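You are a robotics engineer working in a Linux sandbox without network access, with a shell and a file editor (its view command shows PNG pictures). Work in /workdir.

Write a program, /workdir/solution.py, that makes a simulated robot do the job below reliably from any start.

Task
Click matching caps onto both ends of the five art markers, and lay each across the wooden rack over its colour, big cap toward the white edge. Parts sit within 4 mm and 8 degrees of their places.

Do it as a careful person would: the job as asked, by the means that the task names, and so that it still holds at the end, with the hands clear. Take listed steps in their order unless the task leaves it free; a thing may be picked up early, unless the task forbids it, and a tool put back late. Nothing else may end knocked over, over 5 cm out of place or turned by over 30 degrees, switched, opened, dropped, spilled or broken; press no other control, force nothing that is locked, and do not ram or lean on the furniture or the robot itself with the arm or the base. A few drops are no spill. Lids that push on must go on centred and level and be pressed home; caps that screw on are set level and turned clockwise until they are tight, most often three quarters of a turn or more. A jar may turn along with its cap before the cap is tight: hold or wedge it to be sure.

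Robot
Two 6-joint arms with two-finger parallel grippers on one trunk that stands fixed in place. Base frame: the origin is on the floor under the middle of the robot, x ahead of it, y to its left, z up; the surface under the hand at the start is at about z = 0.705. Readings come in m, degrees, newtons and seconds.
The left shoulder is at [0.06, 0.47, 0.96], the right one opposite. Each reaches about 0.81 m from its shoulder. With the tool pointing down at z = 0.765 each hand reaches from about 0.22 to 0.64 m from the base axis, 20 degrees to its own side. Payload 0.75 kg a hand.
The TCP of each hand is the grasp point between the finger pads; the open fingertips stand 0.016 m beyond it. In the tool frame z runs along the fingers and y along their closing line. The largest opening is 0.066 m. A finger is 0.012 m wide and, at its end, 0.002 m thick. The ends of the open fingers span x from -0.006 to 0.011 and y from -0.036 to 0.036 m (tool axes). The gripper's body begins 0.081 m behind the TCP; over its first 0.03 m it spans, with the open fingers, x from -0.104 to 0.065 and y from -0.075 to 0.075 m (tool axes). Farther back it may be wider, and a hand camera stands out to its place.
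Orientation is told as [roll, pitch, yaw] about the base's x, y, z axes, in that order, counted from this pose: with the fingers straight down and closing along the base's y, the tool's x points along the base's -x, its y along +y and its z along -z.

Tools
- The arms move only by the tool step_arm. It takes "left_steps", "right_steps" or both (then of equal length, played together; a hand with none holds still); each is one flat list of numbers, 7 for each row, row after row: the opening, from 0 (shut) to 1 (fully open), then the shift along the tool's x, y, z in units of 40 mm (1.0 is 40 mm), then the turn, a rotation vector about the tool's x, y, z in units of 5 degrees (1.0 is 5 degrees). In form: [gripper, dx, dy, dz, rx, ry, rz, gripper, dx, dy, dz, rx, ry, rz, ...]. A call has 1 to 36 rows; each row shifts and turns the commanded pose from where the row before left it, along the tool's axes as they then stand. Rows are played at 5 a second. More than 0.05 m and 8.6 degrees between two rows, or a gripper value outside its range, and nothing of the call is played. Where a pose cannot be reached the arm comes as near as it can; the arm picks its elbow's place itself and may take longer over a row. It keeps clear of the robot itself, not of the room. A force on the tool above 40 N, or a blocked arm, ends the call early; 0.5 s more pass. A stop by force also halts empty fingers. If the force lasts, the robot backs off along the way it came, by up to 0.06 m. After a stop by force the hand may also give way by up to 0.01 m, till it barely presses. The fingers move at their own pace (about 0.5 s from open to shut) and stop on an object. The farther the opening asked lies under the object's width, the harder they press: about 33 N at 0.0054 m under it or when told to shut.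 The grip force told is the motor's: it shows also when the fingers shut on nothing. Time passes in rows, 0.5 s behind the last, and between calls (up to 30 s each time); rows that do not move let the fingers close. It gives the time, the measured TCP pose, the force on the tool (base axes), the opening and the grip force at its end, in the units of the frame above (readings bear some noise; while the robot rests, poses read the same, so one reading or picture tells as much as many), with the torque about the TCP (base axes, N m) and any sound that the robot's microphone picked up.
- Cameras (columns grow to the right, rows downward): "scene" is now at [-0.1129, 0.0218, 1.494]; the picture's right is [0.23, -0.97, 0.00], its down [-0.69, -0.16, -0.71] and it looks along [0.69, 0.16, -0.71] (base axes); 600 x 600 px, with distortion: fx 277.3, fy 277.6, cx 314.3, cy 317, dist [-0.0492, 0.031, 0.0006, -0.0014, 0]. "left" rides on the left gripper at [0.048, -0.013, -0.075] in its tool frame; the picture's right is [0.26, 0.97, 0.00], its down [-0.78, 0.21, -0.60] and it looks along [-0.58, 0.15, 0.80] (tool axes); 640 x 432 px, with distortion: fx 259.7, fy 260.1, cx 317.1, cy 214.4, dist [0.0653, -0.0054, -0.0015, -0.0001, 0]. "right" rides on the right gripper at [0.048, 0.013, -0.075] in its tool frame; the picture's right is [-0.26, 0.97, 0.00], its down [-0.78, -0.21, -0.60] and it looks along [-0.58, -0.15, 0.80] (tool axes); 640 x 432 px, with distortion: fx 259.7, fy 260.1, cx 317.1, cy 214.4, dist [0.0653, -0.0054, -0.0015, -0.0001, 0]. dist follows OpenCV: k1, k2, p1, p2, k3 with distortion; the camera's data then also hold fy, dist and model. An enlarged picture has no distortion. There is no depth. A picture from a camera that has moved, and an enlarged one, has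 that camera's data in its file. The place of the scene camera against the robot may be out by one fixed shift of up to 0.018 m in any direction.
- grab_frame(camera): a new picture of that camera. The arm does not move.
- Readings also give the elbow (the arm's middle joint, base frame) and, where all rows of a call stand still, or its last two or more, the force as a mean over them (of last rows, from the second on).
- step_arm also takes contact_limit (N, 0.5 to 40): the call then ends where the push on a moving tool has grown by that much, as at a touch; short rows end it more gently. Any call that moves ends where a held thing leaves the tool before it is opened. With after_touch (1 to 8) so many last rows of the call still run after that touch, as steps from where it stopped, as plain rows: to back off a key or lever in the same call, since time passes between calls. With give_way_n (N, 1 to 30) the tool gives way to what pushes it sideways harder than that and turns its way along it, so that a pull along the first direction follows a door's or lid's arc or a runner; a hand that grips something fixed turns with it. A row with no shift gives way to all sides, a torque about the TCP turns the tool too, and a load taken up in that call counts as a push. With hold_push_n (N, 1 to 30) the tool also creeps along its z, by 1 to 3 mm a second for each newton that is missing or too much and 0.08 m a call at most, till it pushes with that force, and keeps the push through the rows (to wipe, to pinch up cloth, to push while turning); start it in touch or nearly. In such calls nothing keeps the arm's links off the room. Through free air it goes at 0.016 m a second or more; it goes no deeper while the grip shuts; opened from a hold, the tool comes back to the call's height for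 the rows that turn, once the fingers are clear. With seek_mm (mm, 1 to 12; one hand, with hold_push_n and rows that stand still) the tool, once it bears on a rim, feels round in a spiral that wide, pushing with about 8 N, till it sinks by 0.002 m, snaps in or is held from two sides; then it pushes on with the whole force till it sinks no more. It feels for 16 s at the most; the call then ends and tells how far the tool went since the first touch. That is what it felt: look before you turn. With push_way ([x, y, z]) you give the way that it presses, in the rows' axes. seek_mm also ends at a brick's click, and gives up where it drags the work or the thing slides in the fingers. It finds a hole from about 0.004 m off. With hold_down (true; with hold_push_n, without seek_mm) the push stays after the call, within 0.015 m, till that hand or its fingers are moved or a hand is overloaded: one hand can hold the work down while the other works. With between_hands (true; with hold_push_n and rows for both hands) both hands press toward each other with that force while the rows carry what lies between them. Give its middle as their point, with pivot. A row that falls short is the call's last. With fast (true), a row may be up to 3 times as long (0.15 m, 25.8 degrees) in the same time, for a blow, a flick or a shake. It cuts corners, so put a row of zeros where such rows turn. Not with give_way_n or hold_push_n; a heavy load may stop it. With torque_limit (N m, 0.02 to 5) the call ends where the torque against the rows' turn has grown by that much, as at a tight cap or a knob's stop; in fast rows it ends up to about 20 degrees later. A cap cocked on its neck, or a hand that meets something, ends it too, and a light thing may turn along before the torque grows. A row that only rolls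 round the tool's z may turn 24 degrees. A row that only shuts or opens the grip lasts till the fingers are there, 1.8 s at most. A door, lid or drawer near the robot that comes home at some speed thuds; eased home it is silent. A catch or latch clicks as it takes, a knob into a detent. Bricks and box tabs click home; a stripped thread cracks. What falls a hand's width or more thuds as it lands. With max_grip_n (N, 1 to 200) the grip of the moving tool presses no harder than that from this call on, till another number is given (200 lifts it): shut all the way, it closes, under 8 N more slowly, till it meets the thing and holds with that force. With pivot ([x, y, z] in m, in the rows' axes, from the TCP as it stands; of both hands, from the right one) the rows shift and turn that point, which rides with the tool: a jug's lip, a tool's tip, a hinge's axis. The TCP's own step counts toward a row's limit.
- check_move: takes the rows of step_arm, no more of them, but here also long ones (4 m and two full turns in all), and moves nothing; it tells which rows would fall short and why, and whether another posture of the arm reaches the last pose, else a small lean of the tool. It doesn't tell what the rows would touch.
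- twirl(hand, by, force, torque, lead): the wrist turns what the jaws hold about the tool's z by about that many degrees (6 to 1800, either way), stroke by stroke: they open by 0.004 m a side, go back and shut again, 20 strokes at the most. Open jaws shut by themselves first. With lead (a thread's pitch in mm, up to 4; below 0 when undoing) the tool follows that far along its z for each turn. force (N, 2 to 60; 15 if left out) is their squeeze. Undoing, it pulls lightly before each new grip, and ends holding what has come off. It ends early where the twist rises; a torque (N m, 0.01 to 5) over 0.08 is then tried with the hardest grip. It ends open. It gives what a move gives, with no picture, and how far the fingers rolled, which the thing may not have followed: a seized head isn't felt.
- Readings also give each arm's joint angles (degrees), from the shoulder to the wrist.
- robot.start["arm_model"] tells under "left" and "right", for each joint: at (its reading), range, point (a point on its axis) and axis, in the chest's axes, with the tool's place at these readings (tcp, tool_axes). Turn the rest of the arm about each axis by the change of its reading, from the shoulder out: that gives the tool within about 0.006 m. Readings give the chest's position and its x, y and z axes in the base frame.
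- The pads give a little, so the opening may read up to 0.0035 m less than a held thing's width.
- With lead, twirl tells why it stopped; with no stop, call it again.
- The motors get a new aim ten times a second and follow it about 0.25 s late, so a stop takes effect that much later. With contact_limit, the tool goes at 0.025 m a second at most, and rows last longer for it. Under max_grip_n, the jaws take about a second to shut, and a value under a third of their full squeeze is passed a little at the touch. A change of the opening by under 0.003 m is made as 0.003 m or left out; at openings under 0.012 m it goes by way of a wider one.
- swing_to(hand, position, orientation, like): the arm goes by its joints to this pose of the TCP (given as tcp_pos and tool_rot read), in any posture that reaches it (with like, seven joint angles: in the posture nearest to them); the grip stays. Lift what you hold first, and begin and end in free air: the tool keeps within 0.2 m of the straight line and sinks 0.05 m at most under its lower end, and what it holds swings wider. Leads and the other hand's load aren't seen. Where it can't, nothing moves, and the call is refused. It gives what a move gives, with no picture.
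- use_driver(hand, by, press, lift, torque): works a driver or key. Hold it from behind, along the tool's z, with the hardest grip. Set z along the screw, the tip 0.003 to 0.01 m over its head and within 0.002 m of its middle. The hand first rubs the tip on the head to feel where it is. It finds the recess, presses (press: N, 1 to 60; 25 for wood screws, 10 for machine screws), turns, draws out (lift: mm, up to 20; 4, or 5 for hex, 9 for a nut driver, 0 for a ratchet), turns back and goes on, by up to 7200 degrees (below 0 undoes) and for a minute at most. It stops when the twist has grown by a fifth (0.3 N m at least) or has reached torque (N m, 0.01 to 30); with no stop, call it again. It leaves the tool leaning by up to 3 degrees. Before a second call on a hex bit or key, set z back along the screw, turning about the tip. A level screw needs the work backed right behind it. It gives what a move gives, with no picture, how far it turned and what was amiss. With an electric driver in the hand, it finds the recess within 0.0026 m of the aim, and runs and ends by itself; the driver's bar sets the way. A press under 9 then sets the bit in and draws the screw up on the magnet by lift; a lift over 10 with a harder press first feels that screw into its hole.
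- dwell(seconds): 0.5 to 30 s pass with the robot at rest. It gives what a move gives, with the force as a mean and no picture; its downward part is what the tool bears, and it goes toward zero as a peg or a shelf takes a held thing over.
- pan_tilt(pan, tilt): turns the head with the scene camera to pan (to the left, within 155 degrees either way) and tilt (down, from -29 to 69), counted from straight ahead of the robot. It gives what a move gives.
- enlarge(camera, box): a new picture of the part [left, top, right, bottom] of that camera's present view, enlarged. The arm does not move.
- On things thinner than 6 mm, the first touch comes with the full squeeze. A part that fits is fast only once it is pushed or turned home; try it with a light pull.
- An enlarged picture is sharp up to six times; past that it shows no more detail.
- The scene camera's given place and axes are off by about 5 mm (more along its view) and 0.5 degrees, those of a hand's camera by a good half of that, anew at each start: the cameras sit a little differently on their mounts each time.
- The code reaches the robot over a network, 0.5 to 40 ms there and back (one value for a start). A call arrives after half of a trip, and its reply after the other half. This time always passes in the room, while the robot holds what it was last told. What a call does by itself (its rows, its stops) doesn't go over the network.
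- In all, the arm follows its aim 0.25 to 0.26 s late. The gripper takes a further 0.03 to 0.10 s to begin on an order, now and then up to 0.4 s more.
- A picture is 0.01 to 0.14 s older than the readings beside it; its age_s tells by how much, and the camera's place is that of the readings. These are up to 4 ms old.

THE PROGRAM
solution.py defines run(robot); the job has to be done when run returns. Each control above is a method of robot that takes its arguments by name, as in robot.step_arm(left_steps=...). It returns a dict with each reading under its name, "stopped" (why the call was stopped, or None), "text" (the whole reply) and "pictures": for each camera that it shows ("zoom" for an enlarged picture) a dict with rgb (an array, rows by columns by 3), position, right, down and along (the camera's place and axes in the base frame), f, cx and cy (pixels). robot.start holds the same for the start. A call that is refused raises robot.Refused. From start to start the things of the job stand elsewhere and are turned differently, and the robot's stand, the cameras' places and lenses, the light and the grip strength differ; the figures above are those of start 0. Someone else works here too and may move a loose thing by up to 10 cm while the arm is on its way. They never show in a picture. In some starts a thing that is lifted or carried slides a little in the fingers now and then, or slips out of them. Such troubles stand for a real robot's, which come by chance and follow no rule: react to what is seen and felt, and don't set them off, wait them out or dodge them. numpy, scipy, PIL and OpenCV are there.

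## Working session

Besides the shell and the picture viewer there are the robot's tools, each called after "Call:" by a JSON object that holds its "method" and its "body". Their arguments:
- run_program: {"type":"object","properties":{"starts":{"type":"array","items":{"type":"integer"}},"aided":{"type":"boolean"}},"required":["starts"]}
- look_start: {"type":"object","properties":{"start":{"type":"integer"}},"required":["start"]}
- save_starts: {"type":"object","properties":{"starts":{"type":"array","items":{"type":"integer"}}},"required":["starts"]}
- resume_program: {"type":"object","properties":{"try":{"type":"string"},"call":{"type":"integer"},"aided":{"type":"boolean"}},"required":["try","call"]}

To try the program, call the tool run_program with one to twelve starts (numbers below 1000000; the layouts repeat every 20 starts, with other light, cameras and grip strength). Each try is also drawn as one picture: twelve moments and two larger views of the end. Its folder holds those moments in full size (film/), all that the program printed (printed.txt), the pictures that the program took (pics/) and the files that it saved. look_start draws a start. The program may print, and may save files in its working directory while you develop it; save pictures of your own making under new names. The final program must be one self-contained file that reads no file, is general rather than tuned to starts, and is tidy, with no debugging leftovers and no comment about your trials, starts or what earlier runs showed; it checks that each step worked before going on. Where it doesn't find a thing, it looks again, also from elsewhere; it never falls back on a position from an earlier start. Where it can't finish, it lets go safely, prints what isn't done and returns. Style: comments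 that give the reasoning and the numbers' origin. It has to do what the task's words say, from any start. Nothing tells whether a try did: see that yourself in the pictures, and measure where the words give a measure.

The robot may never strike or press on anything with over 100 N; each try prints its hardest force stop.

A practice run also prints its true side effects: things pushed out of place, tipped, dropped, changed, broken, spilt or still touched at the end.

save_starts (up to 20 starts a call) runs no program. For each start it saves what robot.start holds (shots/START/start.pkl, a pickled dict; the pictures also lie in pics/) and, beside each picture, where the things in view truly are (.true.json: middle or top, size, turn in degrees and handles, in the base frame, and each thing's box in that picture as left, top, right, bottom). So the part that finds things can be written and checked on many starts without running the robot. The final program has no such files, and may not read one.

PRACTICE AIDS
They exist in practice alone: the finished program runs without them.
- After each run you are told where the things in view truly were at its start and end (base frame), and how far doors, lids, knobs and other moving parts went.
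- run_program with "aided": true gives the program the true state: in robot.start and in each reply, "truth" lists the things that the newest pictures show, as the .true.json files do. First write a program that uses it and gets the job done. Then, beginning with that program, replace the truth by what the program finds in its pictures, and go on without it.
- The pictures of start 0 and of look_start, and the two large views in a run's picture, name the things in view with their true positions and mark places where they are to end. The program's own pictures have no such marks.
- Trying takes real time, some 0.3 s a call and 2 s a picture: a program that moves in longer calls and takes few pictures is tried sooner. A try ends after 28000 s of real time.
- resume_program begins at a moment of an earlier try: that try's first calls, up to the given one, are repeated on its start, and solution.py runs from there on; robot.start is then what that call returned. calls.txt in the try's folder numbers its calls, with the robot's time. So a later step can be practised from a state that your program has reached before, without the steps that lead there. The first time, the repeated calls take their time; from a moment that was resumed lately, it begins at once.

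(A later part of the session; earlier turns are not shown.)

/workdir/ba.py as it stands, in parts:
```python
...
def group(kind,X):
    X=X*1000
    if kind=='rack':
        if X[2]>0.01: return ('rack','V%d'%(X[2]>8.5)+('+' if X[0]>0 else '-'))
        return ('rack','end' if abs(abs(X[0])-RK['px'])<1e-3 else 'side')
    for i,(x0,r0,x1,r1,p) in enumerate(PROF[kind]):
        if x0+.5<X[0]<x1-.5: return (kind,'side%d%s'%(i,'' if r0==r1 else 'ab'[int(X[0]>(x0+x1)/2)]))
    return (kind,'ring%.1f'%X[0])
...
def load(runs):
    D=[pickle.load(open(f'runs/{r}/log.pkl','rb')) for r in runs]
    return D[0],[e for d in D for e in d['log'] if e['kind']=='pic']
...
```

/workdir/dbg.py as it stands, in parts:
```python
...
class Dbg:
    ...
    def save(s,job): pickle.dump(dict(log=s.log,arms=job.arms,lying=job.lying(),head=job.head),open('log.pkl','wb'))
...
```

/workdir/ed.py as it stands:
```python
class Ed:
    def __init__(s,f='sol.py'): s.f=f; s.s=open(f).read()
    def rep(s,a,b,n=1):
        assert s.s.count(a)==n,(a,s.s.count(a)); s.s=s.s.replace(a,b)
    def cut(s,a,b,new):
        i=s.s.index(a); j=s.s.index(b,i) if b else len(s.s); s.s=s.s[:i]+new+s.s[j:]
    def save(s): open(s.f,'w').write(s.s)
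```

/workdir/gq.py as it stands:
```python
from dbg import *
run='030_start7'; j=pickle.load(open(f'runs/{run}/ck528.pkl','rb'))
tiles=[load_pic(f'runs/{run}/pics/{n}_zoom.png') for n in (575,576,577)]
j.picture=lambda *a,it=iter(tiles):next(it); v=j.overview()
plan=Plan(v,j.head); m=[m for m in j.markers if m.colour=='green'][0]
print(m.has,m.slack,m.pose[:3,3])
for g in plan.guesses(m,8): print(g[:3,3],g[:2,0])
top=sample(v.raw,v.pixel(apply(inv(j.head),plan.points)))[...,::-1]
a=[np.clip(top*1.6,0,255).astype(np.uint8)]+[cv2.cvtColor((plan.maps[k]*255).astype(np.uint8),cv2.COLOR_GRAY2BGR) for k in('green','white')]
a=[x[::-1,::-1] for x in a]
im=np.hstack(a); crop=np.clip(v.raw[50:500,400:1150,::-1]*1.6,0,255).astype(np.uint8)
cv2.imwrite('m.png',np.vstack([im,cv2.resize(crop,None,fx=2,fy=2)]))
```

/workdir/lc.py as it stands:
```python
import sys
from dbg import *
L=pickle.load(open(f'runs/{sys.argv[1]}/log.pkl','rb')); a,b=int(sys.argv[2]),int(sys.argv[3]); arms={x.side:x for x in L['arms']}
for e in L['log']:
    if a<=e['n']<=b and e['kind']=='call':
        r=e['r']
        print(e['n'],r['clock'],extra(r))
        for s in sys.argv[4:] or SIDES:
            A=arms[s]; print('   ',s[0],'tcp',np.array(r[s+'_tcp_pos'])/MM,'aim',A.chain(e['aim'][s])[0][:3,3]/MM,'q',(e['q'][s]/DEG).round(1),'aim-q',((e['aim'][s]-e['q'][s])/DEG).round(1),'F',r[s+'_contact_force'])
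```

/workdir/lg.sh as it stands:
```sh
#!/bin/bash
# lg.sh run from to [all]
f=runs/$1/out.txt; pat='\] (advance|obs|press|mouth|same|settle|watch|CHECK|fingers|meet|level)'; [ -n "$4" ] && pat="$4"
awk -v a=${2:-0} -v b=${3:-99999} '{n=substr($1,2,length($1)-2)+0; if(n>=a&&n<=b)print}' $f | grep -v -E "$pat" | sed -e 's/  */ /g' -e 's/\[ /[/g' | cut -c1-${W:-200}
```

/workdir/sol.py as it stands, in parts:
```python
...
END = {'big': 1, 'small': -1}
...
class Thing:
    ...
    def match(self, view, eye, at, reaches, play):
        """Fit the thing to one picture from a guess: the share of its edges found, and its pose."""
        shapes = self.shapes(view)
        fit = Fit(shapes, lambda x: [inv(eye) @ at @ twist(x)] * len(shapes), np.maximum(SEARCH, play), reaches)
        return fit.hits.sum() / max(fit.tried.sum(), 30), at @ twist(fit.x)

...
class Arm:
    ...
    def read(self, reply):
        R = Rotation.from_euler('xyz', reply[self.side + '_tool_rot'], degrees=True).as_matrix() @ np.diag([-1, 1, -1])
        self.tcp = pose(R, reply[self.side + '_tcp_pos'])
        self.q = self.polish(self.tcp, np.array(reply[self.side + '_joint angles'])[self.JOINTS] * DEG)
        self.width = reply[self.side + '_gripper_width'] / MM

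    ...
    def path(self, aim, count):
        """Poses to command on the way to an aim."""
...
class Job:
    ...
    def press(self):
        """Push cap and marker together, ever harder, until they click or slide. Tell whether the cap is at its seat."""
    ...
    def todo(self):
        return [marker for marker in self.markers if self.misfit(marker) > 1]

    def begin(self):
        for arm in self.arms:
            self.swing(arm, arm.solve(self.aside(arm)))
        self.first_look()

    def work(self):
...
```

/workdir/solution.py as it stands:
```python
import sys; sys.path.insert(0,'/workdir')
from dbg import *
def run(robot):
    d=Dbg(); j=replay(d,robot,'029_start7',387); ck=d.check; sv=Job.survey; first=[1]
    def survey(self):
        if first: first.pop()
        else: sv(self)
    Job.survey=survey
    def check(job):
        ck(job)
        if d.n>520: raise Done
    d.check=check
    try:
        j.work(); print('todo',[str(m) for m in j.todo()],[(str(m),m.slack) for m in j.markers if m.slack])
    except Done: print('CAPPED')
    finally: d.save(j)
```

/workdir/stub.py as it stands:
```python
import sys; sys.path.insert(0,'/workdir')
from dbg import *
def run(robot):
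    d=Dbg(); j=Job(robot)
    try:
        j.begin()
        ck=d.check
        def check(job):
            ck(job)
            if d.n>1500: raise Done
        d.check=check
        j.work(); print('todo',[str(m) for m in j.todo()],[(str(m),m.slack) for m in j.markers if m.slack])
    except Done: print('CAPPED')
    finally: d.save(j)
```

View /workdir/m.png

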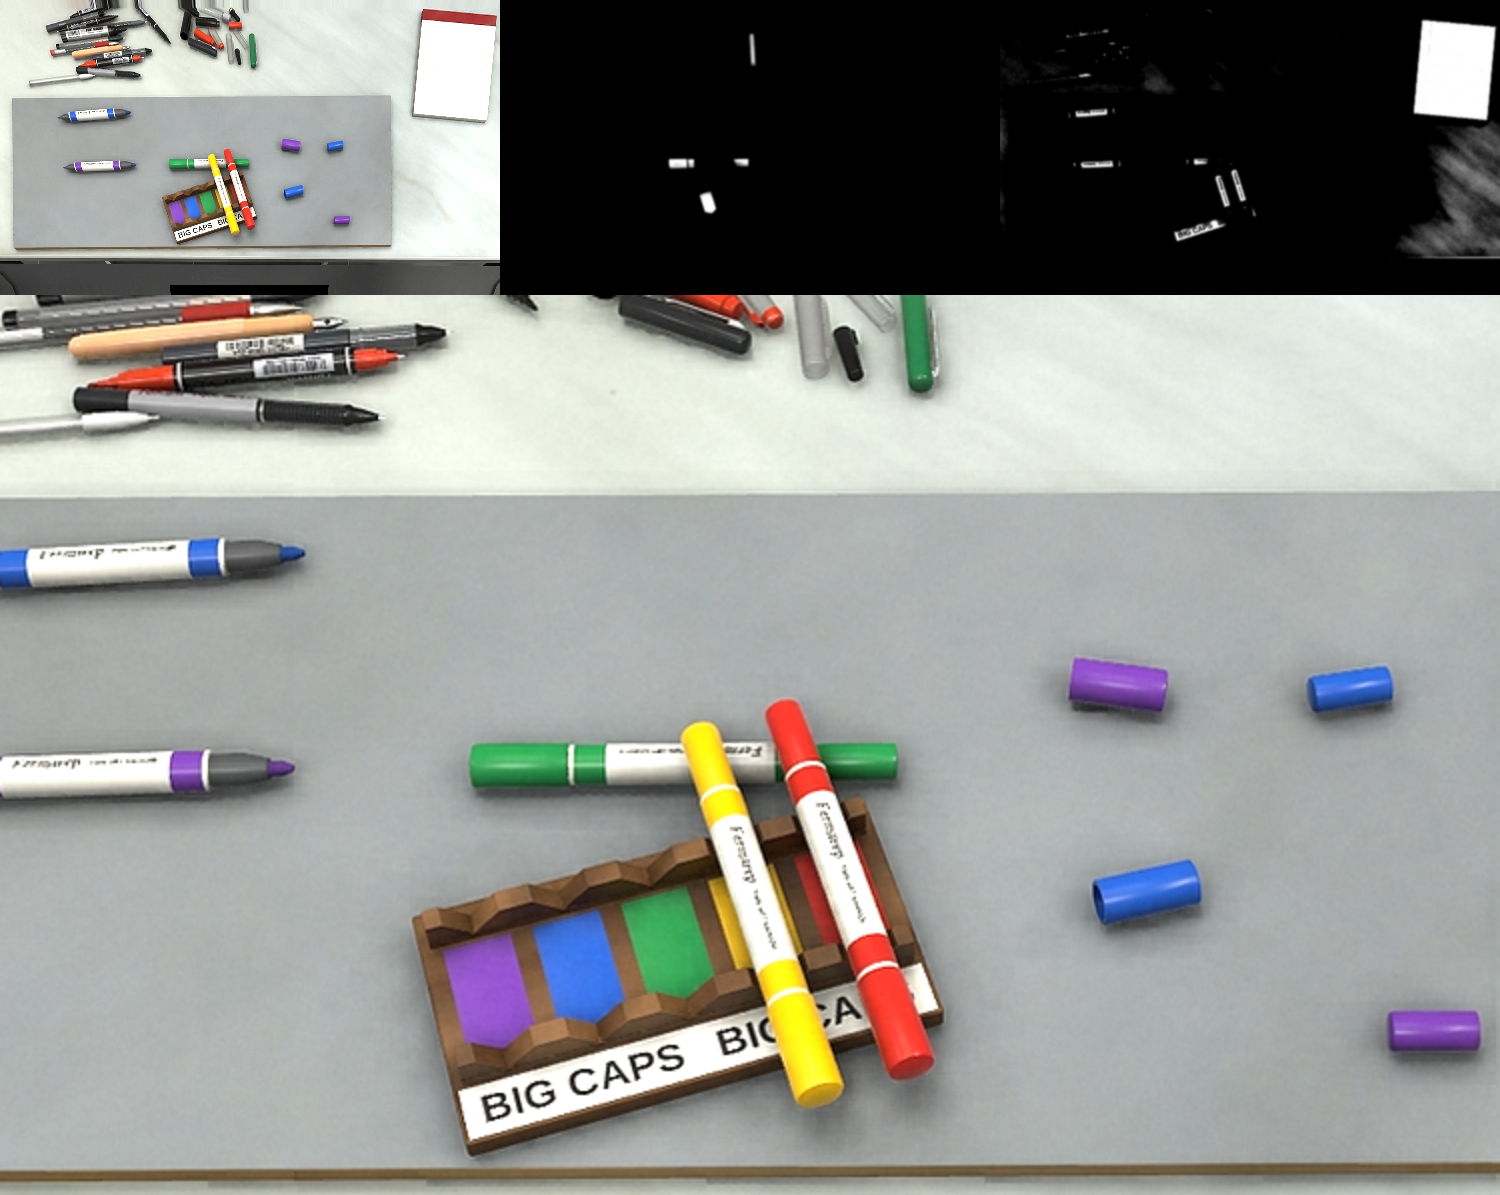

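```bash
cd /workdir && cat > e12.py <<'E'
from ed import Ed
e=Ed()
e.rep('''            return ([(x, y, c, sign) for x in (-37, 37) for y, sign in ((-13, -1), (-4, 1), (0, 1), (4, 1), (13, -1))]
                    + [(x, 0, 'white', 1) for x in (-26, -13, 0, 13, 26)])
''','''            bands = [-37, 37] + [60 * END[kind] for kind in self.has]
            return ([(x, y, c, sign) for x in bands for y, sign in ((-13, -1), (-4, 1), (0, 1), (4, 1), (13, -1))]
                    + [(x, 0, 'white', 1) for x in (-26, -13, 0, 13, 26)]
                    + [(x, y, 'white', -1) for x in (-13, 13) for y in (-14, 14)])
''')
e.save()
E
python3 e12.py && python3 gq.py && cat > stub_slack.py <<'E'
import sys; sys.path.insert(0,'/workdir')
from dbg import *
def run(robot):
    d=Dbg(); j=Job(robot); full=sol.FORCES; press=Job.press
    soft={'red':('big','small'),'yellow':('big',),'green':('small',),'blue':('big','small'),'purple':('big',)}
    def weak(self):
        cap=self.right.holds
        sol.FORCES=np.array([3,6,9,12.]) if cap.kind in soft[cap.colour] else full
        try: return press(self)
        finally: sol.FORCES=full
    Job.press=weak
    try:
        j.begin()
        ck=d.check
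        def check(job):
            ck(job)
            if d.n>1700: raise Done
        d.check=check
        j.work(); print('todo',[str(m) for m in j.todo()],[(str(m),m.slack) for m in j.markers if m.slack])
    except Done: print('CAPPED')
    finally: d.save(j)
E
cp stub_slack.py solution.py
```

```text
{'big', 'small'} {'small'} [0.47 0.08 0.72]
[0.42 0.08 0.72] [0. 1.]
[0.42 0.1  0.72] [0. 1.]
[0.29 0.07 0.72] [0.98 0.21]
[0.39 0.1  0.72] [0.91 0.41]
```

Call:
{"method": "run_program", "body": {"starts": [14,16,19], "aided": true}}

```text
start 14: the program ran to its end; ended at 2696 s after 1495 calls; force stops 0; side effects: art blue on the floor; picture: runs/033_start14/film.png
truly, at the start (base frame, m): wooden marker rack middle [0.513, 0.042, 0.726], turned -14.0 degrees; red art marker middle [0.476, 0.233, 0.721], turned 100.0 degrees; yellow art marker middle [0.385, 0.228, 0.721], turned 109.0 degrees; green art marker middle [0.324, 0.212, 0.721], turned 101.0 degrees; blue art marker middle [0.533, 0.218, 0.721], turned 107.0 degrees; purple art marker middle [0.431, 0.208, 0.721], turned 105.0 degrees; big red art marker cap middle [0.424, -0.145, 0.722], turned 110.0 degrees; small red art marker cap middle [0.365, -0.253, 0.721], turned 106.0 degrees; big yellow art marker cap middle [0.319, -0.15, 0.722], turned 100.0 degrees; small yellow art marker cap middle [0.523, -0.257, 0.721], turned 83.0 degrees; big green art marker cap middle [0.527, -0.15, 0.722], turned 113.0 degrees; small green art marker cap middle [0.422, -0.262, 0.721], turned 87.0 degrees; big blue art marker cap middle [0.377, -0.165, 0.722], turned 119.0 degrees; small blue art marker cap middle [0.468, -0.248, 0.721], turned 101.0 degrees; big purple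 art marker cap middle [0.47, -0.16, 0.722], turned 96.0 degrees; small purple art marker cap middle [0.321, -0.26, 0.721], turned 91.0 degrees
truly, at the end (base frame, m): wooden marker rack middle [0.513, 0.042, 0.726], turned -14.0 degrees; red art marker middle [0.534, 0.103, 0.738], turned -104.0 degrees; yellow art marker middle [0.528, 0.071, 0.738], turned -104.0 degrees; green art marker middle [0.52, 0.041, 0.738], turned 145.0 degrees; purple art marker middle [0.505, -0.022, 0.738], turned -177.0 degrees; big red art marker cap middle [0.581, 0.092, 0.738], turned 76.0 degrees; small red art marker cap middle [0.462, 0.121, 0.738], turned -104.0 degrees; big yellow art marker cap middle [0.575, 0.06, 0.738], turned 76.0 degrees; small yellow art marker cap middle [0.455, 0.089, 0.738], turned -104.0 degrees; big green art marker cap middle [0.567, 0.029, 0.738], turned 76.0 degrees; small green art marker cap middle [0.447, 0.058, 0.738], turned -104.0 degrees; big blue art marker cap middle [0.418, 0.008, 0.723], turned -55.0 degrees; small blue art marker cap middle [0.468, -0.247, 0.721], turned 10.0 degrees; big purple art marker cap middle [0.552, -0.033, 0.738], turned 76.0 degrees; small purple art marker cap middle [0.432, -0.004, 0.738], turned -104.0 degrees; scribble pad middle [0.635, -0.505, 0.709], turned -95.0 degrees
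the purple marker cannot be put on the rack with this grasp: looking again
the blue marker is not in the hand
the big blue cap has not gone on: looking again
the big blue cap is not in the hand: looking again
the blue marker is nowhere to be seen: looking again
the blue marker is nowhere to be seen: looking again
the blue marker is nowhere to be seen: looking again
the blue marker is nowhere to be seen: looking again
the yellow marker cannot be put on the rack with this grasp: looking again
the blue marker is nowhere to be seen: looking again
the blue marker is nowhere to be seen: looking again
the blue marker is nowhere to be seen: looking again
the blue marker is nowhere to be seen: looking again
the blue marker is nowhere to be seen: looking again
the blue marker is nowhere to be seen: looking again
the blue marker is nowhere to be seen: looking again
todo ['blue marker'] []

start 16: the program ran to its end; ended at 2474 s after 1351 calls; force stops 0; side effects: none; picture: runs/033_start16/film.png
truly, at the start (base frame, m): wooden marker rack middle [0.32, -0.049, 0.726], turned 146.0 degrees; red art marker middle [0.422, 0.145, 0.721], turned 80.0 degrees; yellow art marker middle [0.331, 0.14, 0.721], turned 90.0 degrees; green art marker middle [0.27, 0.125, 0.721], turned 82.0 degrees; blue art marker middle [0.479, 0.13, 0.721], turned 88.0 degrees; purple art marker middle [0.377, 0.12, 0.721], turned 86.0 degrees; big red art marker cap middle [0.37, -0.233, 0.722], turned 87.0 degrees; small red art marker cap middle [0.31, -0.341, 0.721], turned 104.0 degrees; big yellow art marker cap middle [0.264, -0.238, 0.722], turned 76.0 degrees; small yellow art marker cap middle [0.468, -0.345, 0.721], turned 81.0 degrees; big green art marker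 cap middle [0.473, -0.238, 0.722], turned 90.0 degrees; small green art marker cap middle [0.367, -0.35, 0.721], turned 85.0 degrees; big blue art marker cap middle [0.322, -0.252, 0.722], turned 97.0 degrees; small blue art marker cap middle [0.413, -0.335, 0.721], turned 99.0 degrees; big purple art marker cap middle [0.415, -0.248, 0.722], turned 72.0 degrees; small purple art marker cap middle [0.266, -0.347, 0.721], turned 89.0 degrees
truly, at the end (base frame, m): wooden marker rack middle [0.321, -0.049, 0.726], turned 146.0 degrees; red art marker middle [0.279, -0.098, 0.738], turned -31.0 degrees; yellow art marker middle [0.297, -0.072, 0.738], turned -26.0 degrees; green art marker middle [0.315, -0.045, 0.738], turned -47.0 degrees; blue art marker middle [0.333, -0.019, 0.738], turned -124.0 degrees; purple art marker middle [0.351, 0.008, 0.738], turned -124.0 degrees; big red art marker cap middle [0.239, -0.071, 0.738], turned -124.0 degrees; small red art marker cap middle [0.341, -0.14, 0.738], turned 56.0 degrees; big yellow art marker cap middle [0.257, -0.045, 0.738], turned -124.0 degrees; small yellow art marker cap middle [0.359, -0.113, 0.738], turned 56.0 degrees; big green art marker cap middle [0.275, -0.018, 0.738], turned -124.0 degrees; small green art marker cap middle [0.377, -0.087, 0.738], turned 56.0 degrees; big blue art marker cap middle [0.293, 0.008, 0.738], turned -124.0 degrees; small blue art marker cap middle [0.395, -0.061, 0.738], turned 56.0 degrees; big purple art marker cap middle [0.311, 0.035, 0.738], turned -124.0 degrees; small purple art marker cap middle [0.413, -0.034, 0.738], turned 56.0 degrees
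the red marker cannot be put on the rack with this grasp: looking again
the yellow marker cannot be put on the rack with this grasp: looking again
the green marker cannot be put on the rack with this grasp: looking again
the blue marker cannot be put on the rack with this grasp: looking again
todo [] []

start 19: the program ran to its end; ended at 2488 s after 1310 calls; force stops 0; side effects: none; picture: runs/033_start19/film.png
truly, at the start (base frame, m): wooden marker rack middle [0.46, 0.03, 0.726], turned 90.0 degrees; red art marker middle [0.426, 0.216, 0.721], turned 99.0 degrees; yellow art marker middle [0.335, 0.212, 0.721], turned 108.0 degrees; green art marker middle [0.274, 0.197, 0.721], turned 100.0 degrees; blue art marker middle [0.483, 0.2, 0.721], turned 106.0 degrees; purple art marker middle [0.381, 0.191, 0.721], turned 104.0 degrees; big red art marker cap middle [0.37, -0.162, 0.722], turned 110.0 degrees; small red art marker cap middle [0.31, -0.269, 0.721], turned 105.0 degrees; big yellow art marker cap middle [0.265, -0.165, 0.722], turned 99.0 degrees; small yellow art marker cap middle [0.467, -0.275, 0.721], turned 82.0 degrees; big green art marker cap middle [0.473, -0.167, 0.722], turned 113.0 degrees; small green art marker cap middle [0.366, -0.279, 0.721], turned 86.0 degrees; big blue art marker cap middle [0.323, -0.181, 0.722], turned 118.0 degrees; small blue art marker cap middle [0.413, -0.264, 0.721], turned 100.0 degrees; big purple art marker cap middle [0.415, -0.177, 0.722], turned 95.0 degrees; small purple art marker cap middle [0.265, -0.275, 0.721], turned 90.0 degrees
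truly, at the end (base frame, m): wooden marker rack middle [0.46, 0.03, 0.726], turned 90.0 degrees; red art marker middle [0.396, 0.036, 0.738], turned 0.0 degrees; yellow art marker middle [0.428, 0.038, 0.738], turned -179.0 degrees; green art marker middle [0.46, 0.038, 0.738], turned 0.0 degrees; blue art marker middle [0.492, 0.038, 0.738], turned -135.0 degrees; purple art marker middle [0.524, 0.038, 0.738], turned 0.0 degrees; big red art marker cap middle [0.396, 0.084, 0.738], turned -180.0 degrees; small red art marker cap middle [0.397, -0.039, 0.738], turned 0.0 degrees; big yellow art marker cap middle [0.428, 0.086, 0.738], turned -180.0 degrees; small yellow art marker cap middle [0.429, -0.037, 0.738], turned 0.0 degrees; big green art marker cap middle [0.46, 0.086, 0.738], turned -180.0 degrees; small green art marker cap middle [0.461, -0.037, 0.738], turned 0.0 degrees; big blue art marker cap middle [0.492, 0.086, 0.738], turned 1.0 degrees; small blue art marker cap middle [0.493, -0.037, 0.738], turned 0.0 degrees; big purple art marker cap middle [0.524, 0.086, 0.738], turned -180.0 degrees; small purple art marker cap middle [0.525, -0.037, 0.738], turned 0.0 degrees
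the green marker cannot be put on the rack with this grasp: looking again
the red marker cannot be put on the rack with this grasp: looking again
todo [] []
```

```bash
cd /workdir && cp stub.py solution.py && grep -n "PRINT\|clicked\|raising\|squeeze" runs/033_start14/out.txt | head -30 | cut -c1-200
```

```text
106:[94] clicked big purple cap 0 True -2.6
144:[152] clicked small purple cap 1 False -1.8
166:[183] squeeze purple marker small 0.0 0.0
171:[198] raising 677 1.0 (array([ 0.32, -0.06,  0.79]), array([ 0.  , -0.64]), np.float64(0.0), array([ 15., -90.]))
194:[258] PRINT the purple marker cannot be put on the rack with this grasp: looking again
286:[368] PRINT the blue marker is not in the hand
287:[368] clicked big blue cap 0 False 1.0
288:[368] PRINT the big blue cap has not gone on: looking again
289:[369] PRINT the big blue cap is not in the hand: looking again
323:[416] PRINT the blue marker is nowhere to be seen: looking again
357:[449] PRINT the blue marker is nowhere to be seen: looking again
391:[482] PRINT the blue marker is nowhere to be seen: looking again
425:[515] PRINT the blue marker is nowhere to be seen: looking again
484:[578] clicked big green cap 1 False -2.0
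524:[636] clicked small green cap 0 True 0.1
544:[664] squeeze green marker big 0.0 0.0
549:[675] raising 694 1.0 (array([ 0.32, -0.04,  0.79]), array([-0.32, -0.56]), np.float64(0.0), array([ 15., -90.]))
644:[812] clicked big yellow cap 0 True -2.8
685:[873] clicked small yellow cap 1 False -6.4
703:[906] squeeze yellow marker small 0.0 0.0
708:[917] raising 689 1.0 (array([ 0.32, -0.04,  0.79]), array([-0.32, -0.56]), np.float64(0.0), array([ 15., -90.]))
732:[978] PRINT the yellow marker cannot be put on the rack with this grasp: looking again
814:[1086] clicked big red cap 0 True -0.4
853:[1150] clicked small red cap 0 True 0.2
869:[1179] squeeze red marker big 0.0 0.0
874:[1195] raising 682 2.3 (array([0.35, 0.08, 0.79]), array([-0.49, -0.85]), np.float64(0.0), array([30., 90.]))
928:[1292] PRINT the blue marker is nowhere to be seen: looking again
955:[1325] PRINT the blue marker is nowhere to be seen: looking again
982:[1358] PRINT the blue marker is nowhere to be seen: looking again
1009:[1391] PRINT the blue marker is nowhere to be seen: looking again
```

```bash
cd /workdir && W=260 ./lg.sh 033_start14 290 385 'same' | head -80; python3 lc.py 033_start14 352 370 | cut -c1-220; cat pc.py
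```

```text
[297] stances 0.75 0.62
[297] locate red marker [0.66 0.4 0.61] True [478.7 254.64 721.49] moved [-0.06 0.16 0. -0. 0. 0.02]
[297] locate yellow marker [0.69 0.42 0.64] True [385.33 249.78 721.51] moved [-0.09 0.14 0. 0. 0. -0.02]
[297] locate green marker [0.64 0.41 0.59] True [325.78 234.41 721.5 ] moved [-0.1 0.08 0. -0. 0. 0.02]
[297] locate blue marker [0.66 0.41 0.62] True [534.48 239.65 721.5 ] moved [-0.07 0.19 -0. 0. -0.01 0.01]
[297] locate big green cap [0.74 0.22 0.69] True [531.6 -146.31 721.93] moved [0.03 -0.26 0. 0. -0. 0.05]
[297] locate small blue cap [0.75 0.71 0.29] True [472.45 -245.74 720.69] moved [0.02 0.18 -0. 0. 0. -0.07]
[297] CHECKPOINT
[297] misfit [inf inf inf inf 0.04]
[301] obs right [1.33 0.54 0.2 0.03 -0.41 -0. ] hits 454 457
[301] sight big blue cap 1.0 [-0.03 0.13 -0. -0. -0. -0.41]
[301] mouth big blue cap True 0.18
[304] plan blue marker left 1.2 tilt 20 way 1 roll 0
[309] obs left [-0.2 -0.47 -0.94 0.13 -0.21 0.19] hits 275 424
[309] sight blue marker 0.82 [0. -0.18 -0.01 -0. -0.01 -0.15]
[311] settle left 1 [-0.57 -0.37 -0.53] [-0.28 0.01 -0.11]
[315] obs left [0.12 0.04 -0.05 -0.04 0.11 0.01] <blue marker> [0.43 0.19 0.25 0.37 0.02] l128/153 hits 351 458
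[317] plan big blue cap right 0.0 tilt 0 way 1 roll 0
[322] obs right [-0.38 -0.02 0.62 0.07 -0.23 -0.01] hits 318 334
[322] sight big blue cap 0.97 [-0.26 0.1 -0. -0. -0. -0.42]
[325] settle right 2 [0.26 0.82 -0.39] [-0.22 0.12 0.05]
[329] obs right [0.04 0.2 -0.12 0.04 0.08 0.03] <big blue cap> [0.24 -0.08 0.35 0.79 0.46] r54/58 hits 278 326
[329] meet 0.1 [0.39, 0, 0]
[333] settle left 0 [-0.63 -1.64 -0.74] [-0.05 0.02 0.09]
[334] settle right 1 [-0.33 0.68 0.23] [0.05 0.04 0.12]
[335] advance 45 [45.25 -0.33 0.58] [-0.17 0.31]
[336] advance 37 [38.9 0.26 1.24] [0.11 0.2 ]
[339] obs left [0.62 -0.78 0.2 -0.12 -0.02 0.09] right [-1.03 -0.12 0.32 -0.09 0.13 0.14] <blue marker> [0.1 0.12 0.14 -0.68 -0.04] l107/147 r21/28 s119/188 <big blue cap> [-0.3 0.09 0.79 -0.43 0.06] r46/51 s10/75 hits 1114 1959
[339] stage [39.42 0.93 2.52] [-0.08 0.69]
[339] obs left [0.07 -0.06 0.07 -0.03 -0.04 0.03] right [-0.41 -0.04 0.66 -0. -0. 0.01] <blue marker> [-0.01 0. -0.02 0.1 -0.01] l107/147 r23/27 s119/188 <big blue cap> [0.14 0.01 -0.33 0.79 -0.07] r48/51 s10/75 hits 307 488
[339] watch [39.63 1.02 2.42] [0.74 0.73]
[340] advance 34 [33.27 1.21 -0.84] [0.28 0.08]
[341] advance 34 [32.33 -1.1 -1.02] [-0.29 -0.24]
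[342] advance 34 [33.86 -0.68 0.35] [-0.12 0.25]
[343] advance 31.0 [32.01 0.15 0.4 ] [-0.37 -0.19]
[344] advance 28.0 [28.39 0.77 0. ] [0.27 -0.21]
[345] advance 25.0 [26. -0.54 -0.13] [0.08 -0.02]
[348] obs left [-0.03 -0.01 0.38 -0.03 -0.07 0.03] right [0.36 -0.02 0.14 0. -0. -0.06] <blue marker> [-0.01 0.01 -0.05 0.13 0.06] l108/147 r30/52 s106/188 <big blue cap> [-0.04 -0.03 -0.16 0.16 0.26] r38/49 s8/75 hits 290 511
[348] watch [25.61 -0.47 0.13] [0.35 -0.28]
[349] advance 24.0 [23.98 -0.65 0.16] [-0.09 -0.04]
[350] advance 20.75 [20.51 0.07 0.31] [-0.3 0.01]
[351] advance 17.5 [17.64 -0.23 0.37] [-0.03 0.05]
[352] advance 14.25 [14.72 0.3 -0.35] [-0.13 -0.1 ]
[353] advance 11.0 [11.92 -0.32 1.04] [0.02 0.61]
[356] obs left [0.06 -0.05 -0.13 -0.02 -0.09 0. ] right [-0.36 -0.27 0.34 0. -0.01 0.03] <blue marker> [-0. -0.02 -0.03 0.09 -0.03] l107/148 r47/79 s102/188 <big blue cap> [0.39 0.04 -0.85 2.11 0.12] r34/53 s4/75 hits 294 543
[356] watch [11.93 -1.55 0.6 ] [2.11 0.6 ]
[357] press 3.0 [4.8 -0.96 -0.41] [1.99 -0.05] [-1.8, 2.9, 1.4] [4.9, 2.4, -1.7]
[358] press 6.0 [0.94 -0.86 -0.4 ] [2.22 0.1 ] [-7.0, 6.0, -0.2] [2.6, 0.2, -1.6]
[359] press 9.0 [0.83 -0.73 -0.39] [2.22 0.1 ] [-13.1, 7.6, 1.0] [12.6, 3.9, -0.1]
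[360] press 12.0 [0.85 -0.65 -0.4 ] [1.98 -0.36] [-12.9, 4.2, -0.2] [13.0, 1.2, -0.8]
[364] obs left [0.3 -0.34 0.17 0. -0.06 -0.02] right [-0.22 0.38 0.09 0. -0.02 0.03] <blue marker> [-0.03 -0.03 0. -0.03 -0.21] l103/150 r44/77 s98/188 <big blue cap> [-0.08 -0.1 0.88 0.55 0.19] l6/23 r36/56 s4/75 hits 291 569
[364] watch [1.14 -0.56 0.16] [2.52 -0.37]
[366] advance 0.5 [0.19 0.81 -1.1 ] [0.02 0.02]
[367] advance 0.5 [1.03 -0.01 -0.04] [0.07 0.08]
[368] STOPPED stopped in row 1 (left hand): the held thing left the tool; the commanded pose is now the measured one ['heard: thud, thud, thud, thud', 'stopped in row 1 (left hand): the held thing left the tool; the commanded pose is now the measured one']
[368] SOUND thud, thud, thud, thud
[368] PRINT the blue marker is not in the hand
[368] clicked big blue cap 0 False 1.0
[368] PRINT the big blue cap has not gone on: looking again
[369] PRINT the big blue cap is not in the hand: looking again
352 646.9 []
    l tcp [365.7  13.3 811. ] aim [370.02   9.32 824.17] q [ 54.5  33.8 110.3 163.1  16.7  84.8] aim-q [-0.2 -1.  -0.4 -0.2  0.3  0.1] F [-3.9, 6.2, 1.9]
    r tcp [441.7   6.4 803.2] aim [443.22  11.99 821.08] q [41.3 48.1 76.3 57.7 38.9 -2.5] aim-q [ 0.3 -1.6 -0.3 -0.  -0.   0.1] F [-0.3, 0.0, -0.3]
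353 648.0 []
    l tcp [366.8  14.7 810.3] aim [371.08  11.34 822.79] q [ 54.1  33.8 110.3 161.5  16.7  86. ] aim-q [-0.  -1.  -0.3  1.5  0.1 -1.1] F [-4.8, 6.3, 0.3]
    r tcp [440.    8.2 803.9] aim [441.47  13.52 821.52] q [41.5 48.1 76.4 58.  38.8 -3.1] aim-q [ 0.3 -1.5 -0.4 -0.3  0.2  0.6] F [9.0, 5.2, -2.0]
357 649.8 []
    l tcp [370.4  16.7 810.8] aim [376.04  13.39 824.23] q [ 53.8  33.7 110.3 162.5  16.6  85.4] aim-q [-0.2 -1.1 -0.4  0.7  0.2 -0.6] F [-1.8, 2.9, 1.4]
    r tcp [436.6  10.3 803.2] aim [435.6   16.13 819.56] q [41.9 48.1 76.2 57.6 39.  -2.4] aim-q [ 0.4 -1.5 -0.1  0.1  0.2 -0.1] F [4.9, 2.4, -1.7]
358 651.1 []
    l tcp [371.8  17.7 810.7] aim [380.99  15.49 825.71] q [ 53.6  33.7 110.2 161.8  16.5  85.9] aim-q [-0.5 -1.1 -0.5  1.5  0.3 -1.1] F [-7.0, 6.0, -0.2]
    r tcp [434.2  11.3 803. ] aim [429.71  18.68 817.63] q [42.1 48.1 76.4 57.7 39.1 -2.5] aim-q [ 0.7 -1.4 -0.1 -0.   0.3  0.1] F [2.6, 0.2, -1.6]
359 652.5 []
    l tcp [371.9  17.5 810.8] aim [385.92  17.64 827.19] q [ 53.6  33.8 110.2 162.2  16.4  85.7] aim-q [-1.1 -1.2 -0.7  1.2  0.4 -0.8] F [-13.1, 7.6, 1.0]
    r tcp [434.2  11.3 803. ] aim [423.81  21.17 815.71] q [42.1 48.1 76.3 57.7 39.2 -2.5] aim-q [ 1.3 -1.3  0.2  0.   0.4  0.1] F [12.6, 3.9, -0.1]
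360 653.8 []
    l tcp [372.1  17.6 810.7] aim [390.85  19.84 828.68] q [ 53.5  33.8 110.1 161.1  16.4  86.7] aim-q [-1.5 -1.2 -0.8  2.5  0.4 -1.9] F [-12.9, 4.2, -0.2]
    r tcp [434.4  11.2 802.6] aim [417.89  23.58 813.81] q [42.1 48.1 76.4 57.6 38.9 -1.8] aim-q [ 1.7 -1.2  0.3  0.1  0.8 -0.6] F [13.0, 1.2, -0.8]
361 655.1 []
    l tcp [372.1  17.4 810.9] aim [375.27  12.9  823.64] q [ 53.5  33.8 110.1 161.   16.4  86.7] aim-q [ 0.  -1.  -0.4  0.3  0.3 -0.2] F [0.7, -1.9, 0.8]
    r tcp [434.7  10.9 803. ] aim [437.73  15.72 820.7 ] q [42.1 48.1 76.3 57.3 39.1 -1.6] aim-q [ 0.2 -1.5 -0.2  0.3 -0.2  0. ] F [3.7, 1.0, -1.2]
365 657.1 []
    l tcp [372.3  17.5 811. ] aim [375.27  12.9  823.64] q [ 53.5  33.8 110.1 161.3  16.6  86.5] aim-q [ 0.  -1.  -0.4  0.1  0.1  0. ] F [1.3, -0.7, 0.6]
    r tcp [435.2  10.6 802.8] aim [437.73  15.72 820.7 ] q [42.1 48.1 76.3 57.2 38.9 -1.4] aim-q [ 0.2 -1.5 -0.2  0.4 -0.  -0.2] F [1.8, 0.4, -0.6]
366 658.2 []
    l tcp [372.   17.3 811.1] aim [373.57  13.72 821.98] q [ 53.4  33.8 110.1 160.5  16.5  86.7] aim-q [ 0.2 -1.  -0.2  0.8  0.  -0.8] F [1.1, -3.8, -0.7]
    r tcp [433.7  10.1 802.2] aim [435.3   15.65 820.36] q [42.1 48.  76.3 56.7 39.2 -1. ] aim-q [ 0.2 -1.5 -0.3  0.4  0.2 -0.1] F [-1.1, -1.1, -1.3]
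367 659.4 []
    l tcp [371.3  17.3 810.7] aim [373.59  13.95 821.83] q [ 53.5  33.8 110.1 160.1  16.5  87. ] aim-q [ 0.1 -1.  -0.2  0.8 -0.  -0.7] F [-0.2, -1.3, -1.8]
    r tcp [433.9  10.4 803. ] aim [436.7   16.48 821.99] q [42.2 48.  76.  56.  39.4 -0.3] aim-q [ 0.2 -1.5 -0.2  0.9 -0.1 -0.5] F [-7.9, -7.3, -0.1]
368 660.5 ['heard: thud, thud, thud, thud', 'stopped in row 1 (left hand): the held thing left the tool; the commanded pose is now the measured one']
    l tcp [369.   17.5 809.1] aim [373.59  13.95 821.83] q [ 53.5  33.8 110.2 158.7  16.3  88.2] aim-q [ 0.  -1.  -0.3  2.2  0.1 -1.8] F [-3.5, 3.4, -0.2]
    r tcp [435.9  11.4 805.3] aim [436.7   16.48 821.99] q [42.1 48.  75.8 56.2 39.3 -0.4] aim-q [ 0.2 -1.5  0.   0.7  0.  -0.5] F [-7.0, -6.0, -0.7]
369 661.8 []
    l tcp [369.4  16.8 809.8] aim [373.59  13.95 821.83] q [ 53.6  33.8 110.2 159.5  16.6  87.3] aim-q [-0.  -1.1 -0.3  1.4 -0.2 -1. ] F [1.6, -1.9, 0.5]
    r tcp [436.   11.5 805.5] aim [435.9  11.4 805.3] q [42.1 48.  75.8 56.4 39.3 -0.5] aim-q [ 0.  -0.  -0.  -0.2 -0.   0.1] F [-4.3, -3.0, -0.8]
370 662.9 []
    l tcp [369.3  16.8 809.8] aim [373.59  13.95 821.83] q [ 53.6  33.8 110.2 159.2  16.6  87.6] aim-q [-0.  -1.1 -0.3  1.7 -0.2 -1.3] F [2.2, -2.1, 0.6]
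    r tcp [436.1  11.6 805.6] aim [435.9  11.4 805.3] q [42.1 48.  75.7 56.3 39.3 -0.5] aim-q [ 0.  -0.   0.  -0.1 -0.   0.1] F [-3.5, -3.1, -0.7]
# pc.py run out cols scale n... : montage of the pictures taken at these calls
import sys,pickle,glob,cv2,numpy as np
run,out,cols,sc=sys.argv[1],sys.argv[2],int(sys.argv[3]),float(sys.argv[4])
calls=[l.split() for l in open(f'runs/{run}/calls.txt')]
pn=[int(c[0]) for c in calls if c[3] in('enlarge','grab_frame')]
F=sorted(glob.glob(f'runs/{run}/pics/*.png'),key=lambda f:int(f.split('/')[-1].split('_')[0]))
F=[f for f in F if not f.split('/')[-1].startswith('000')]
def files():
    return dict(zip(pn,F[len(F)-len(pn):]))
if __name__=='__main__':
    M=files(); ims=[]
    for a in sys.argv[5:]:
        n=max(k for k in M if k<=int(a.rstrip('f')))
        im=cv2.imread(f'runs/{run}/fits/{n:03d}.jpg') if a.endswith('f') else cv2.imread(M[n])
        s=sc*432/im.shape[0]; im=cv2.resize(im,None,fx=s,fy=s,interpolation=cv2.INTER_AREA if s<1 else cv2.INTER_CUBIC); cv2.putText(im,str(n),(4,16),0,.55,(0,255,255),2); ims.append(im)
    w=max(i.shape[1] for i in ims); h=max(i.shape[0] for i in ims); R=-(-len(ims)//cols); o=np.zeros((R*h,cols*w,3),np.uint8)
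    for k,i in enumerate(ims): o[k//cols*h:k//cols*h+i.shape[0],k%cols*w:k%cols*w+i.shape[1]]=i
    cv2.imwrite(out,o); print(len(F),len(pn))
```

```bash
cd /workdir && python3 pc.py 033_start14 m.png 3 1.0 362 363 364 && python3 - <<'E'
import pickle
log=pickle.load(open('/workdir/runs/033_start14/log.pkl','rb'))['log']
for e in log:
    if e['kind']=='call' and 355<=e['n']<=372: r=e['r']; print(e['n'],r['clock'],[(r[s+'_gripper_width'],r[s+'_grip_force']) for s in('left','right')],r.get('heard'))
    if e['kind']=='pic' and e['n'] in(364,)+tuple(range(372,386)):
        print(e['n'],[(t['name'],t['centre']) for t in e['truth'] if 'blue' in t['name']])
E
grep -n "" runs/033_start14/printed.txt | head -5
```

```text
348 348
357 649.8 [(0.0135, 27.5), (0.0157, 27.0)] None
358 651.1 [(0.0135, 27.3), (0.0157, 26.8)] None
359 652.5 [(0.0135, 27.2), (0.0157, 27.6)] None
360 653.8 [(0.0135, 27.0), (0.0157, 27.5)] None
361 655.1 [(0.0135, 27.4), (0.0157, 27.1)] None
364 [('blue art marker', [0.388, 0.012, 0.801]), ('big blue art marker cap', [0.437, 0.014, 0.801]), ('small blue art marker cap', [0.468, -0.247, 0.721])]
365 657.1 [(0.0135, 27.4), (0.0267, 0.0)] None
366 658.2 [(0.0135, 27.3), (0.0267, 0.2)] None
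367 659.4 [(0.0135, 26.8), (0.0267, 0.0)] None
368 660.5 [(0.0, 21.2), (0.0, 21.6)] thud, thud, thud, thud
369 661.8 [(0.027, 0.1), (0.0, 21.4)] None
370 662.9 [(0.027, 0.1), (0.0, 21.1)] None
371 664.0 [(0.027, 0.1), (0.0, 21.4)] None
372 665.5 [(0.027, 0.1), (0.0, 21.0)] None
1:the purple marker cannot be put on the rack with this grasp: looking again
2:the blue marker is not in the hand
3:the big blue cap has not gone on: looking again
4:the big blue cap is not in the hand: looking again
5:the blue marker is nowhere to be seen: looking again
```

View /workdir/m.png

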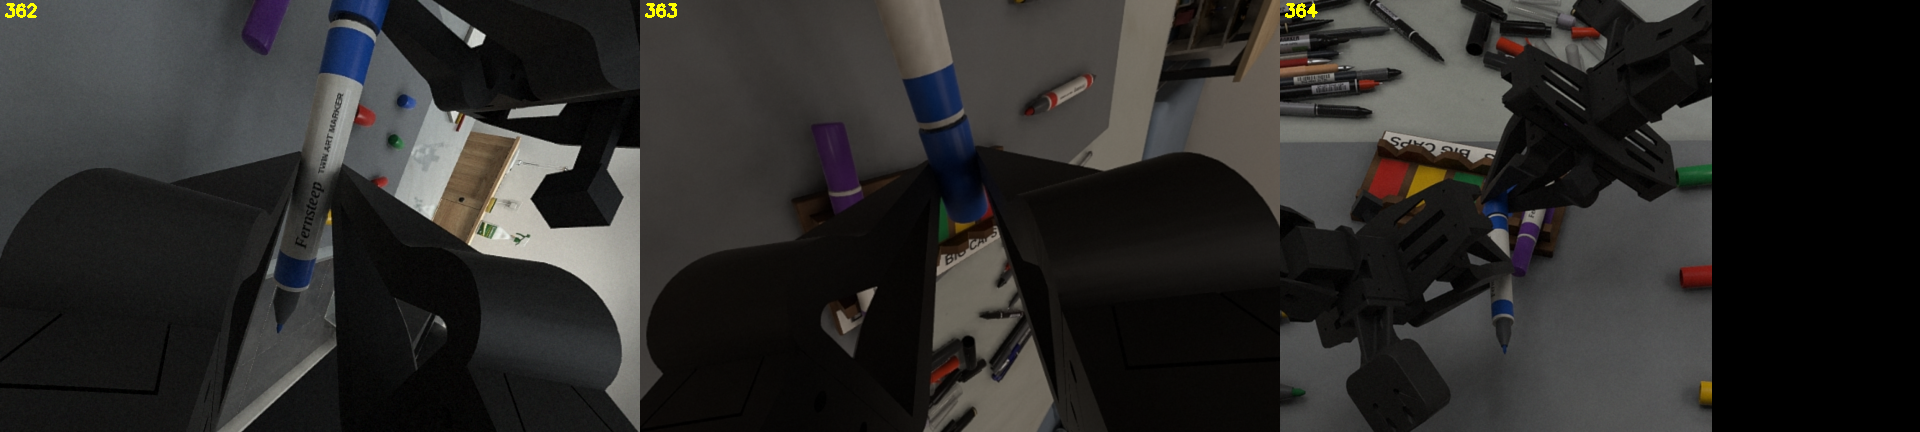

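```bash
cd /workdir && grep -c "^\[[0-9]*\] slid" runs/0{2,3}*/out.txt | grep -v ":0" ; grep -h "^\[[0-9]*\] slid" runs/0{25,28,29,33}*/out.txt | cut -c1-150 | head -30; echo regrips; grep -c "clicked.*True" runs/0{2,3}*/out.txt | grep -v ":0"; python3 - <<'E'
import glob,re,numpy as np
for d in sorted(glob.glob('/workdir/runs/0[23][35893]_*')):
    try: L=open(d+'/out.txt').read().splitlines()
    except: continue
    big=[]
    for l in L:
        for m in re.finditer(r'<([a-z ]+)> \[([^\]]*)\]',l):
            v=np.array(m.group(2).split(),float)
            if abs(v[0])>2.5 or abs(v[2])>2.5 or abs(v[3])>6: big.append((l.split()[0],m.group(1),v.round(1).tolist()))
        m=re.match(r'(\[\d+\]) (?:locate|same) (.*?) \[.*True.*moved \[([^\]]*)\]',l)
        if m:
            v=np.array(m.group(3).split(),float)
            if np.hypot(v[0],v[1])>8: big.append((m.group(1),'MOVED '+m.group(2),v.round(0).tolist()))
    print(d[-11:],big[:6])
E
```

```text
runs/023_start11/out.txt:3
runs/025_start9/out.txt:1
runs/029_start0/out.txt:2
[62] slid big red cap 29 20 [ 0.39 -0.14  2.71 -0.1  -9.36 -0.35]
[347] slid big green cap 35 24 [-0.52 -0.28 -1.29  0.03 13.76  0.07]
[404] slid small green cap 24 14 [ 17.05  -0.34   2.59   0.13 -13.19  -0.21]
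regrips
runs/025_start17/out.txt:1
runs/029_start7/out.txt:1
runs/029_start8/out.txt:1
runs/030_start7/out.txt:1
runs/032_start7/out.txt:1
runs/033_start14/out.txt:5
runs/033_start16/out.txt:7
runs/033_start19/out.txt:6
023_start11 [('[515]', 'small blue cap', [0.6, -0.1, 3.2, -3.4, -0.2]), ('[1019]', 'purple marker', [2.6, -0.0, 0.4, 1.5, 0.1]), ('[1457]', 'small purple cap', [2.5, -0.2, -0.5, -0.1, -0.1])]
023_start13 []
/023_start3 []
025_start11 [('[710]', 'MOVED purple marker', [13.0, -31.0, -16.0, -0.0, 0.0, -3.0])]
025_start12 []
025_start15 []
025_start17 []
/025_start5 [('[449]', 'MOVED red marker', [6.0, 9.0, -16.0, 0.0, 0.0, -3.0]), ('[498]', 'MOVED red marker', [3.0, 9.0, -16.0, 0.0, 0.0, -3.0]), ('[531]', 'MOVED red marker', [2.0, 9.0, -16.0, 0.0, 0.0, -3.0]), ('[566]', 'MOVED red marker', [3.0, 9.0, -16.0, 0.0, 0.0, -3.0])]
/025_start9 [('[151]', 'MOVED big green cap', [-211.0, 15.0, -0.0, 0.0, -0.0, 19.0]), ('[364]', 'small blue cap', [-0.1, -0.1, 2.8, 0.5, 0.0]), ('[556]', 'green marker', [2.6, 0.0, 1.0, 1.3, -0.2]), ('[909]', 'MOVED purple marker', [-1.0, -8.0, -16.0, -0.0, -0.0, 1.0]), ('[957]', 'purple marker', [-0.1, 0.0, 2.8, -0.7, -0.5]), ('[985]', 'purple marker', [-0.0, -0.1, 3.9, -1.0, -0.4])]
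/028_start0 [('[805]', 'MOVED green marker', [16.0, 1.0, -17.0, 0.0, 4.0, -0.0]), ('[805]', 'MOVED blue marker', [16.0, -0.0, -17.0, 0.0, 4.0, -0.0]), ('[805]', 'MOVED purple marker', [16.0, -1.0, -18.0, 0.0, 4.0, -0.0]), ('[838]', 'MOVED yellow marker', [16.0, 2.0, -17.0, 1.0, 5.0, 0.0]), ('[838]', 'MOVED purple marker', [16.0, -1.0, -18.0, 1.0, 5.0, 0.0]), ('[871]', 'MOVED red marker', [17.0, 3.0, -18.0, -0.0, 5.0, -0.0])]
/028_start1 [('[557]', 'big yellow cap', [-1.1, 0.1, 3.1, -1.9, -0.0]), ('[829]', 'MOVED yellow marker', [19.0, -0.0, -17.0, 1.0, 4.0, -0.0]), ('[829]', 'MOVED green marker', [18.0, -1.0, -18.0, 1.0, 4.0, -0.0]), ('[829]', 'MOVED blue marker', [19.0, -2.0, -18.0, 1.0, 4.0, -0.0]), ('[829]', 'MOVED purple marker', [17.0, -3.0, -18.0, 1.0, 4.0, -0.0]), ('[868]', 'MOVED red marker', [20.0, 1.0, -19.0, -1.0, 6.0, -1.0])]
028_start17 [('[741]', 'MOVED yellow marker', [18.0, 5.0, -18.0, -0.0, 4.0, 0.0]), ('[741]', 'MOVED blue marker', [20.0, 3.0, -18.0, -0.0, 4.0, 0.0]), ('[741]', 'MOVED purple marker', [20.0, 2.0, -17.0, -0.0, 4.0, 0.0]), ('[775]', 'MOVED red marker', [20.0, 7.0, -19.0, -0.0, 6.0, 1.0]), ('[775]', 'MOVED green marker', [21.0, 4.0, -18.0, -0.0, 6.0, 1.0]), ('[775]', 'MOVED purple marker', [22.0, 2.0, -18.0, -0.0, 6.0, 1.0])]
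/028_start2 []
/028_start4 []
/028_start9 []
/029_start0 [('[347]', 'big green cap', [0.5, 0.0, -3.0, 2.7, 0.1])]
/029_start1 []
029_start17 []
/029_start6 [('[268]', 'small blue cap', [0.2, 0.1, 2.6, 1.2, -0.2])]
/029_start7 [('[53]', 'red marker', [-0.2, 0.1, 3.1, -1.2, 0.1]), ('[369]', 'small green cap', [-3.6, -0.0, -0.4, 0.5, -0.1])]
/029_start8 [('[296]', 'small blue cap', [-4.8, -0.2, 0.0, 2.9, 0.1]), ('[525]', 'red marker', [0.8, -0.0, 2.7, 0.8, -0.0])]
033_start14 [('[388]', 'MOVED big blue cap', [159.0, -83.0, -1.0, -1.0, -1.0, -69.0])]
033_start16 []
033_start19 []
```

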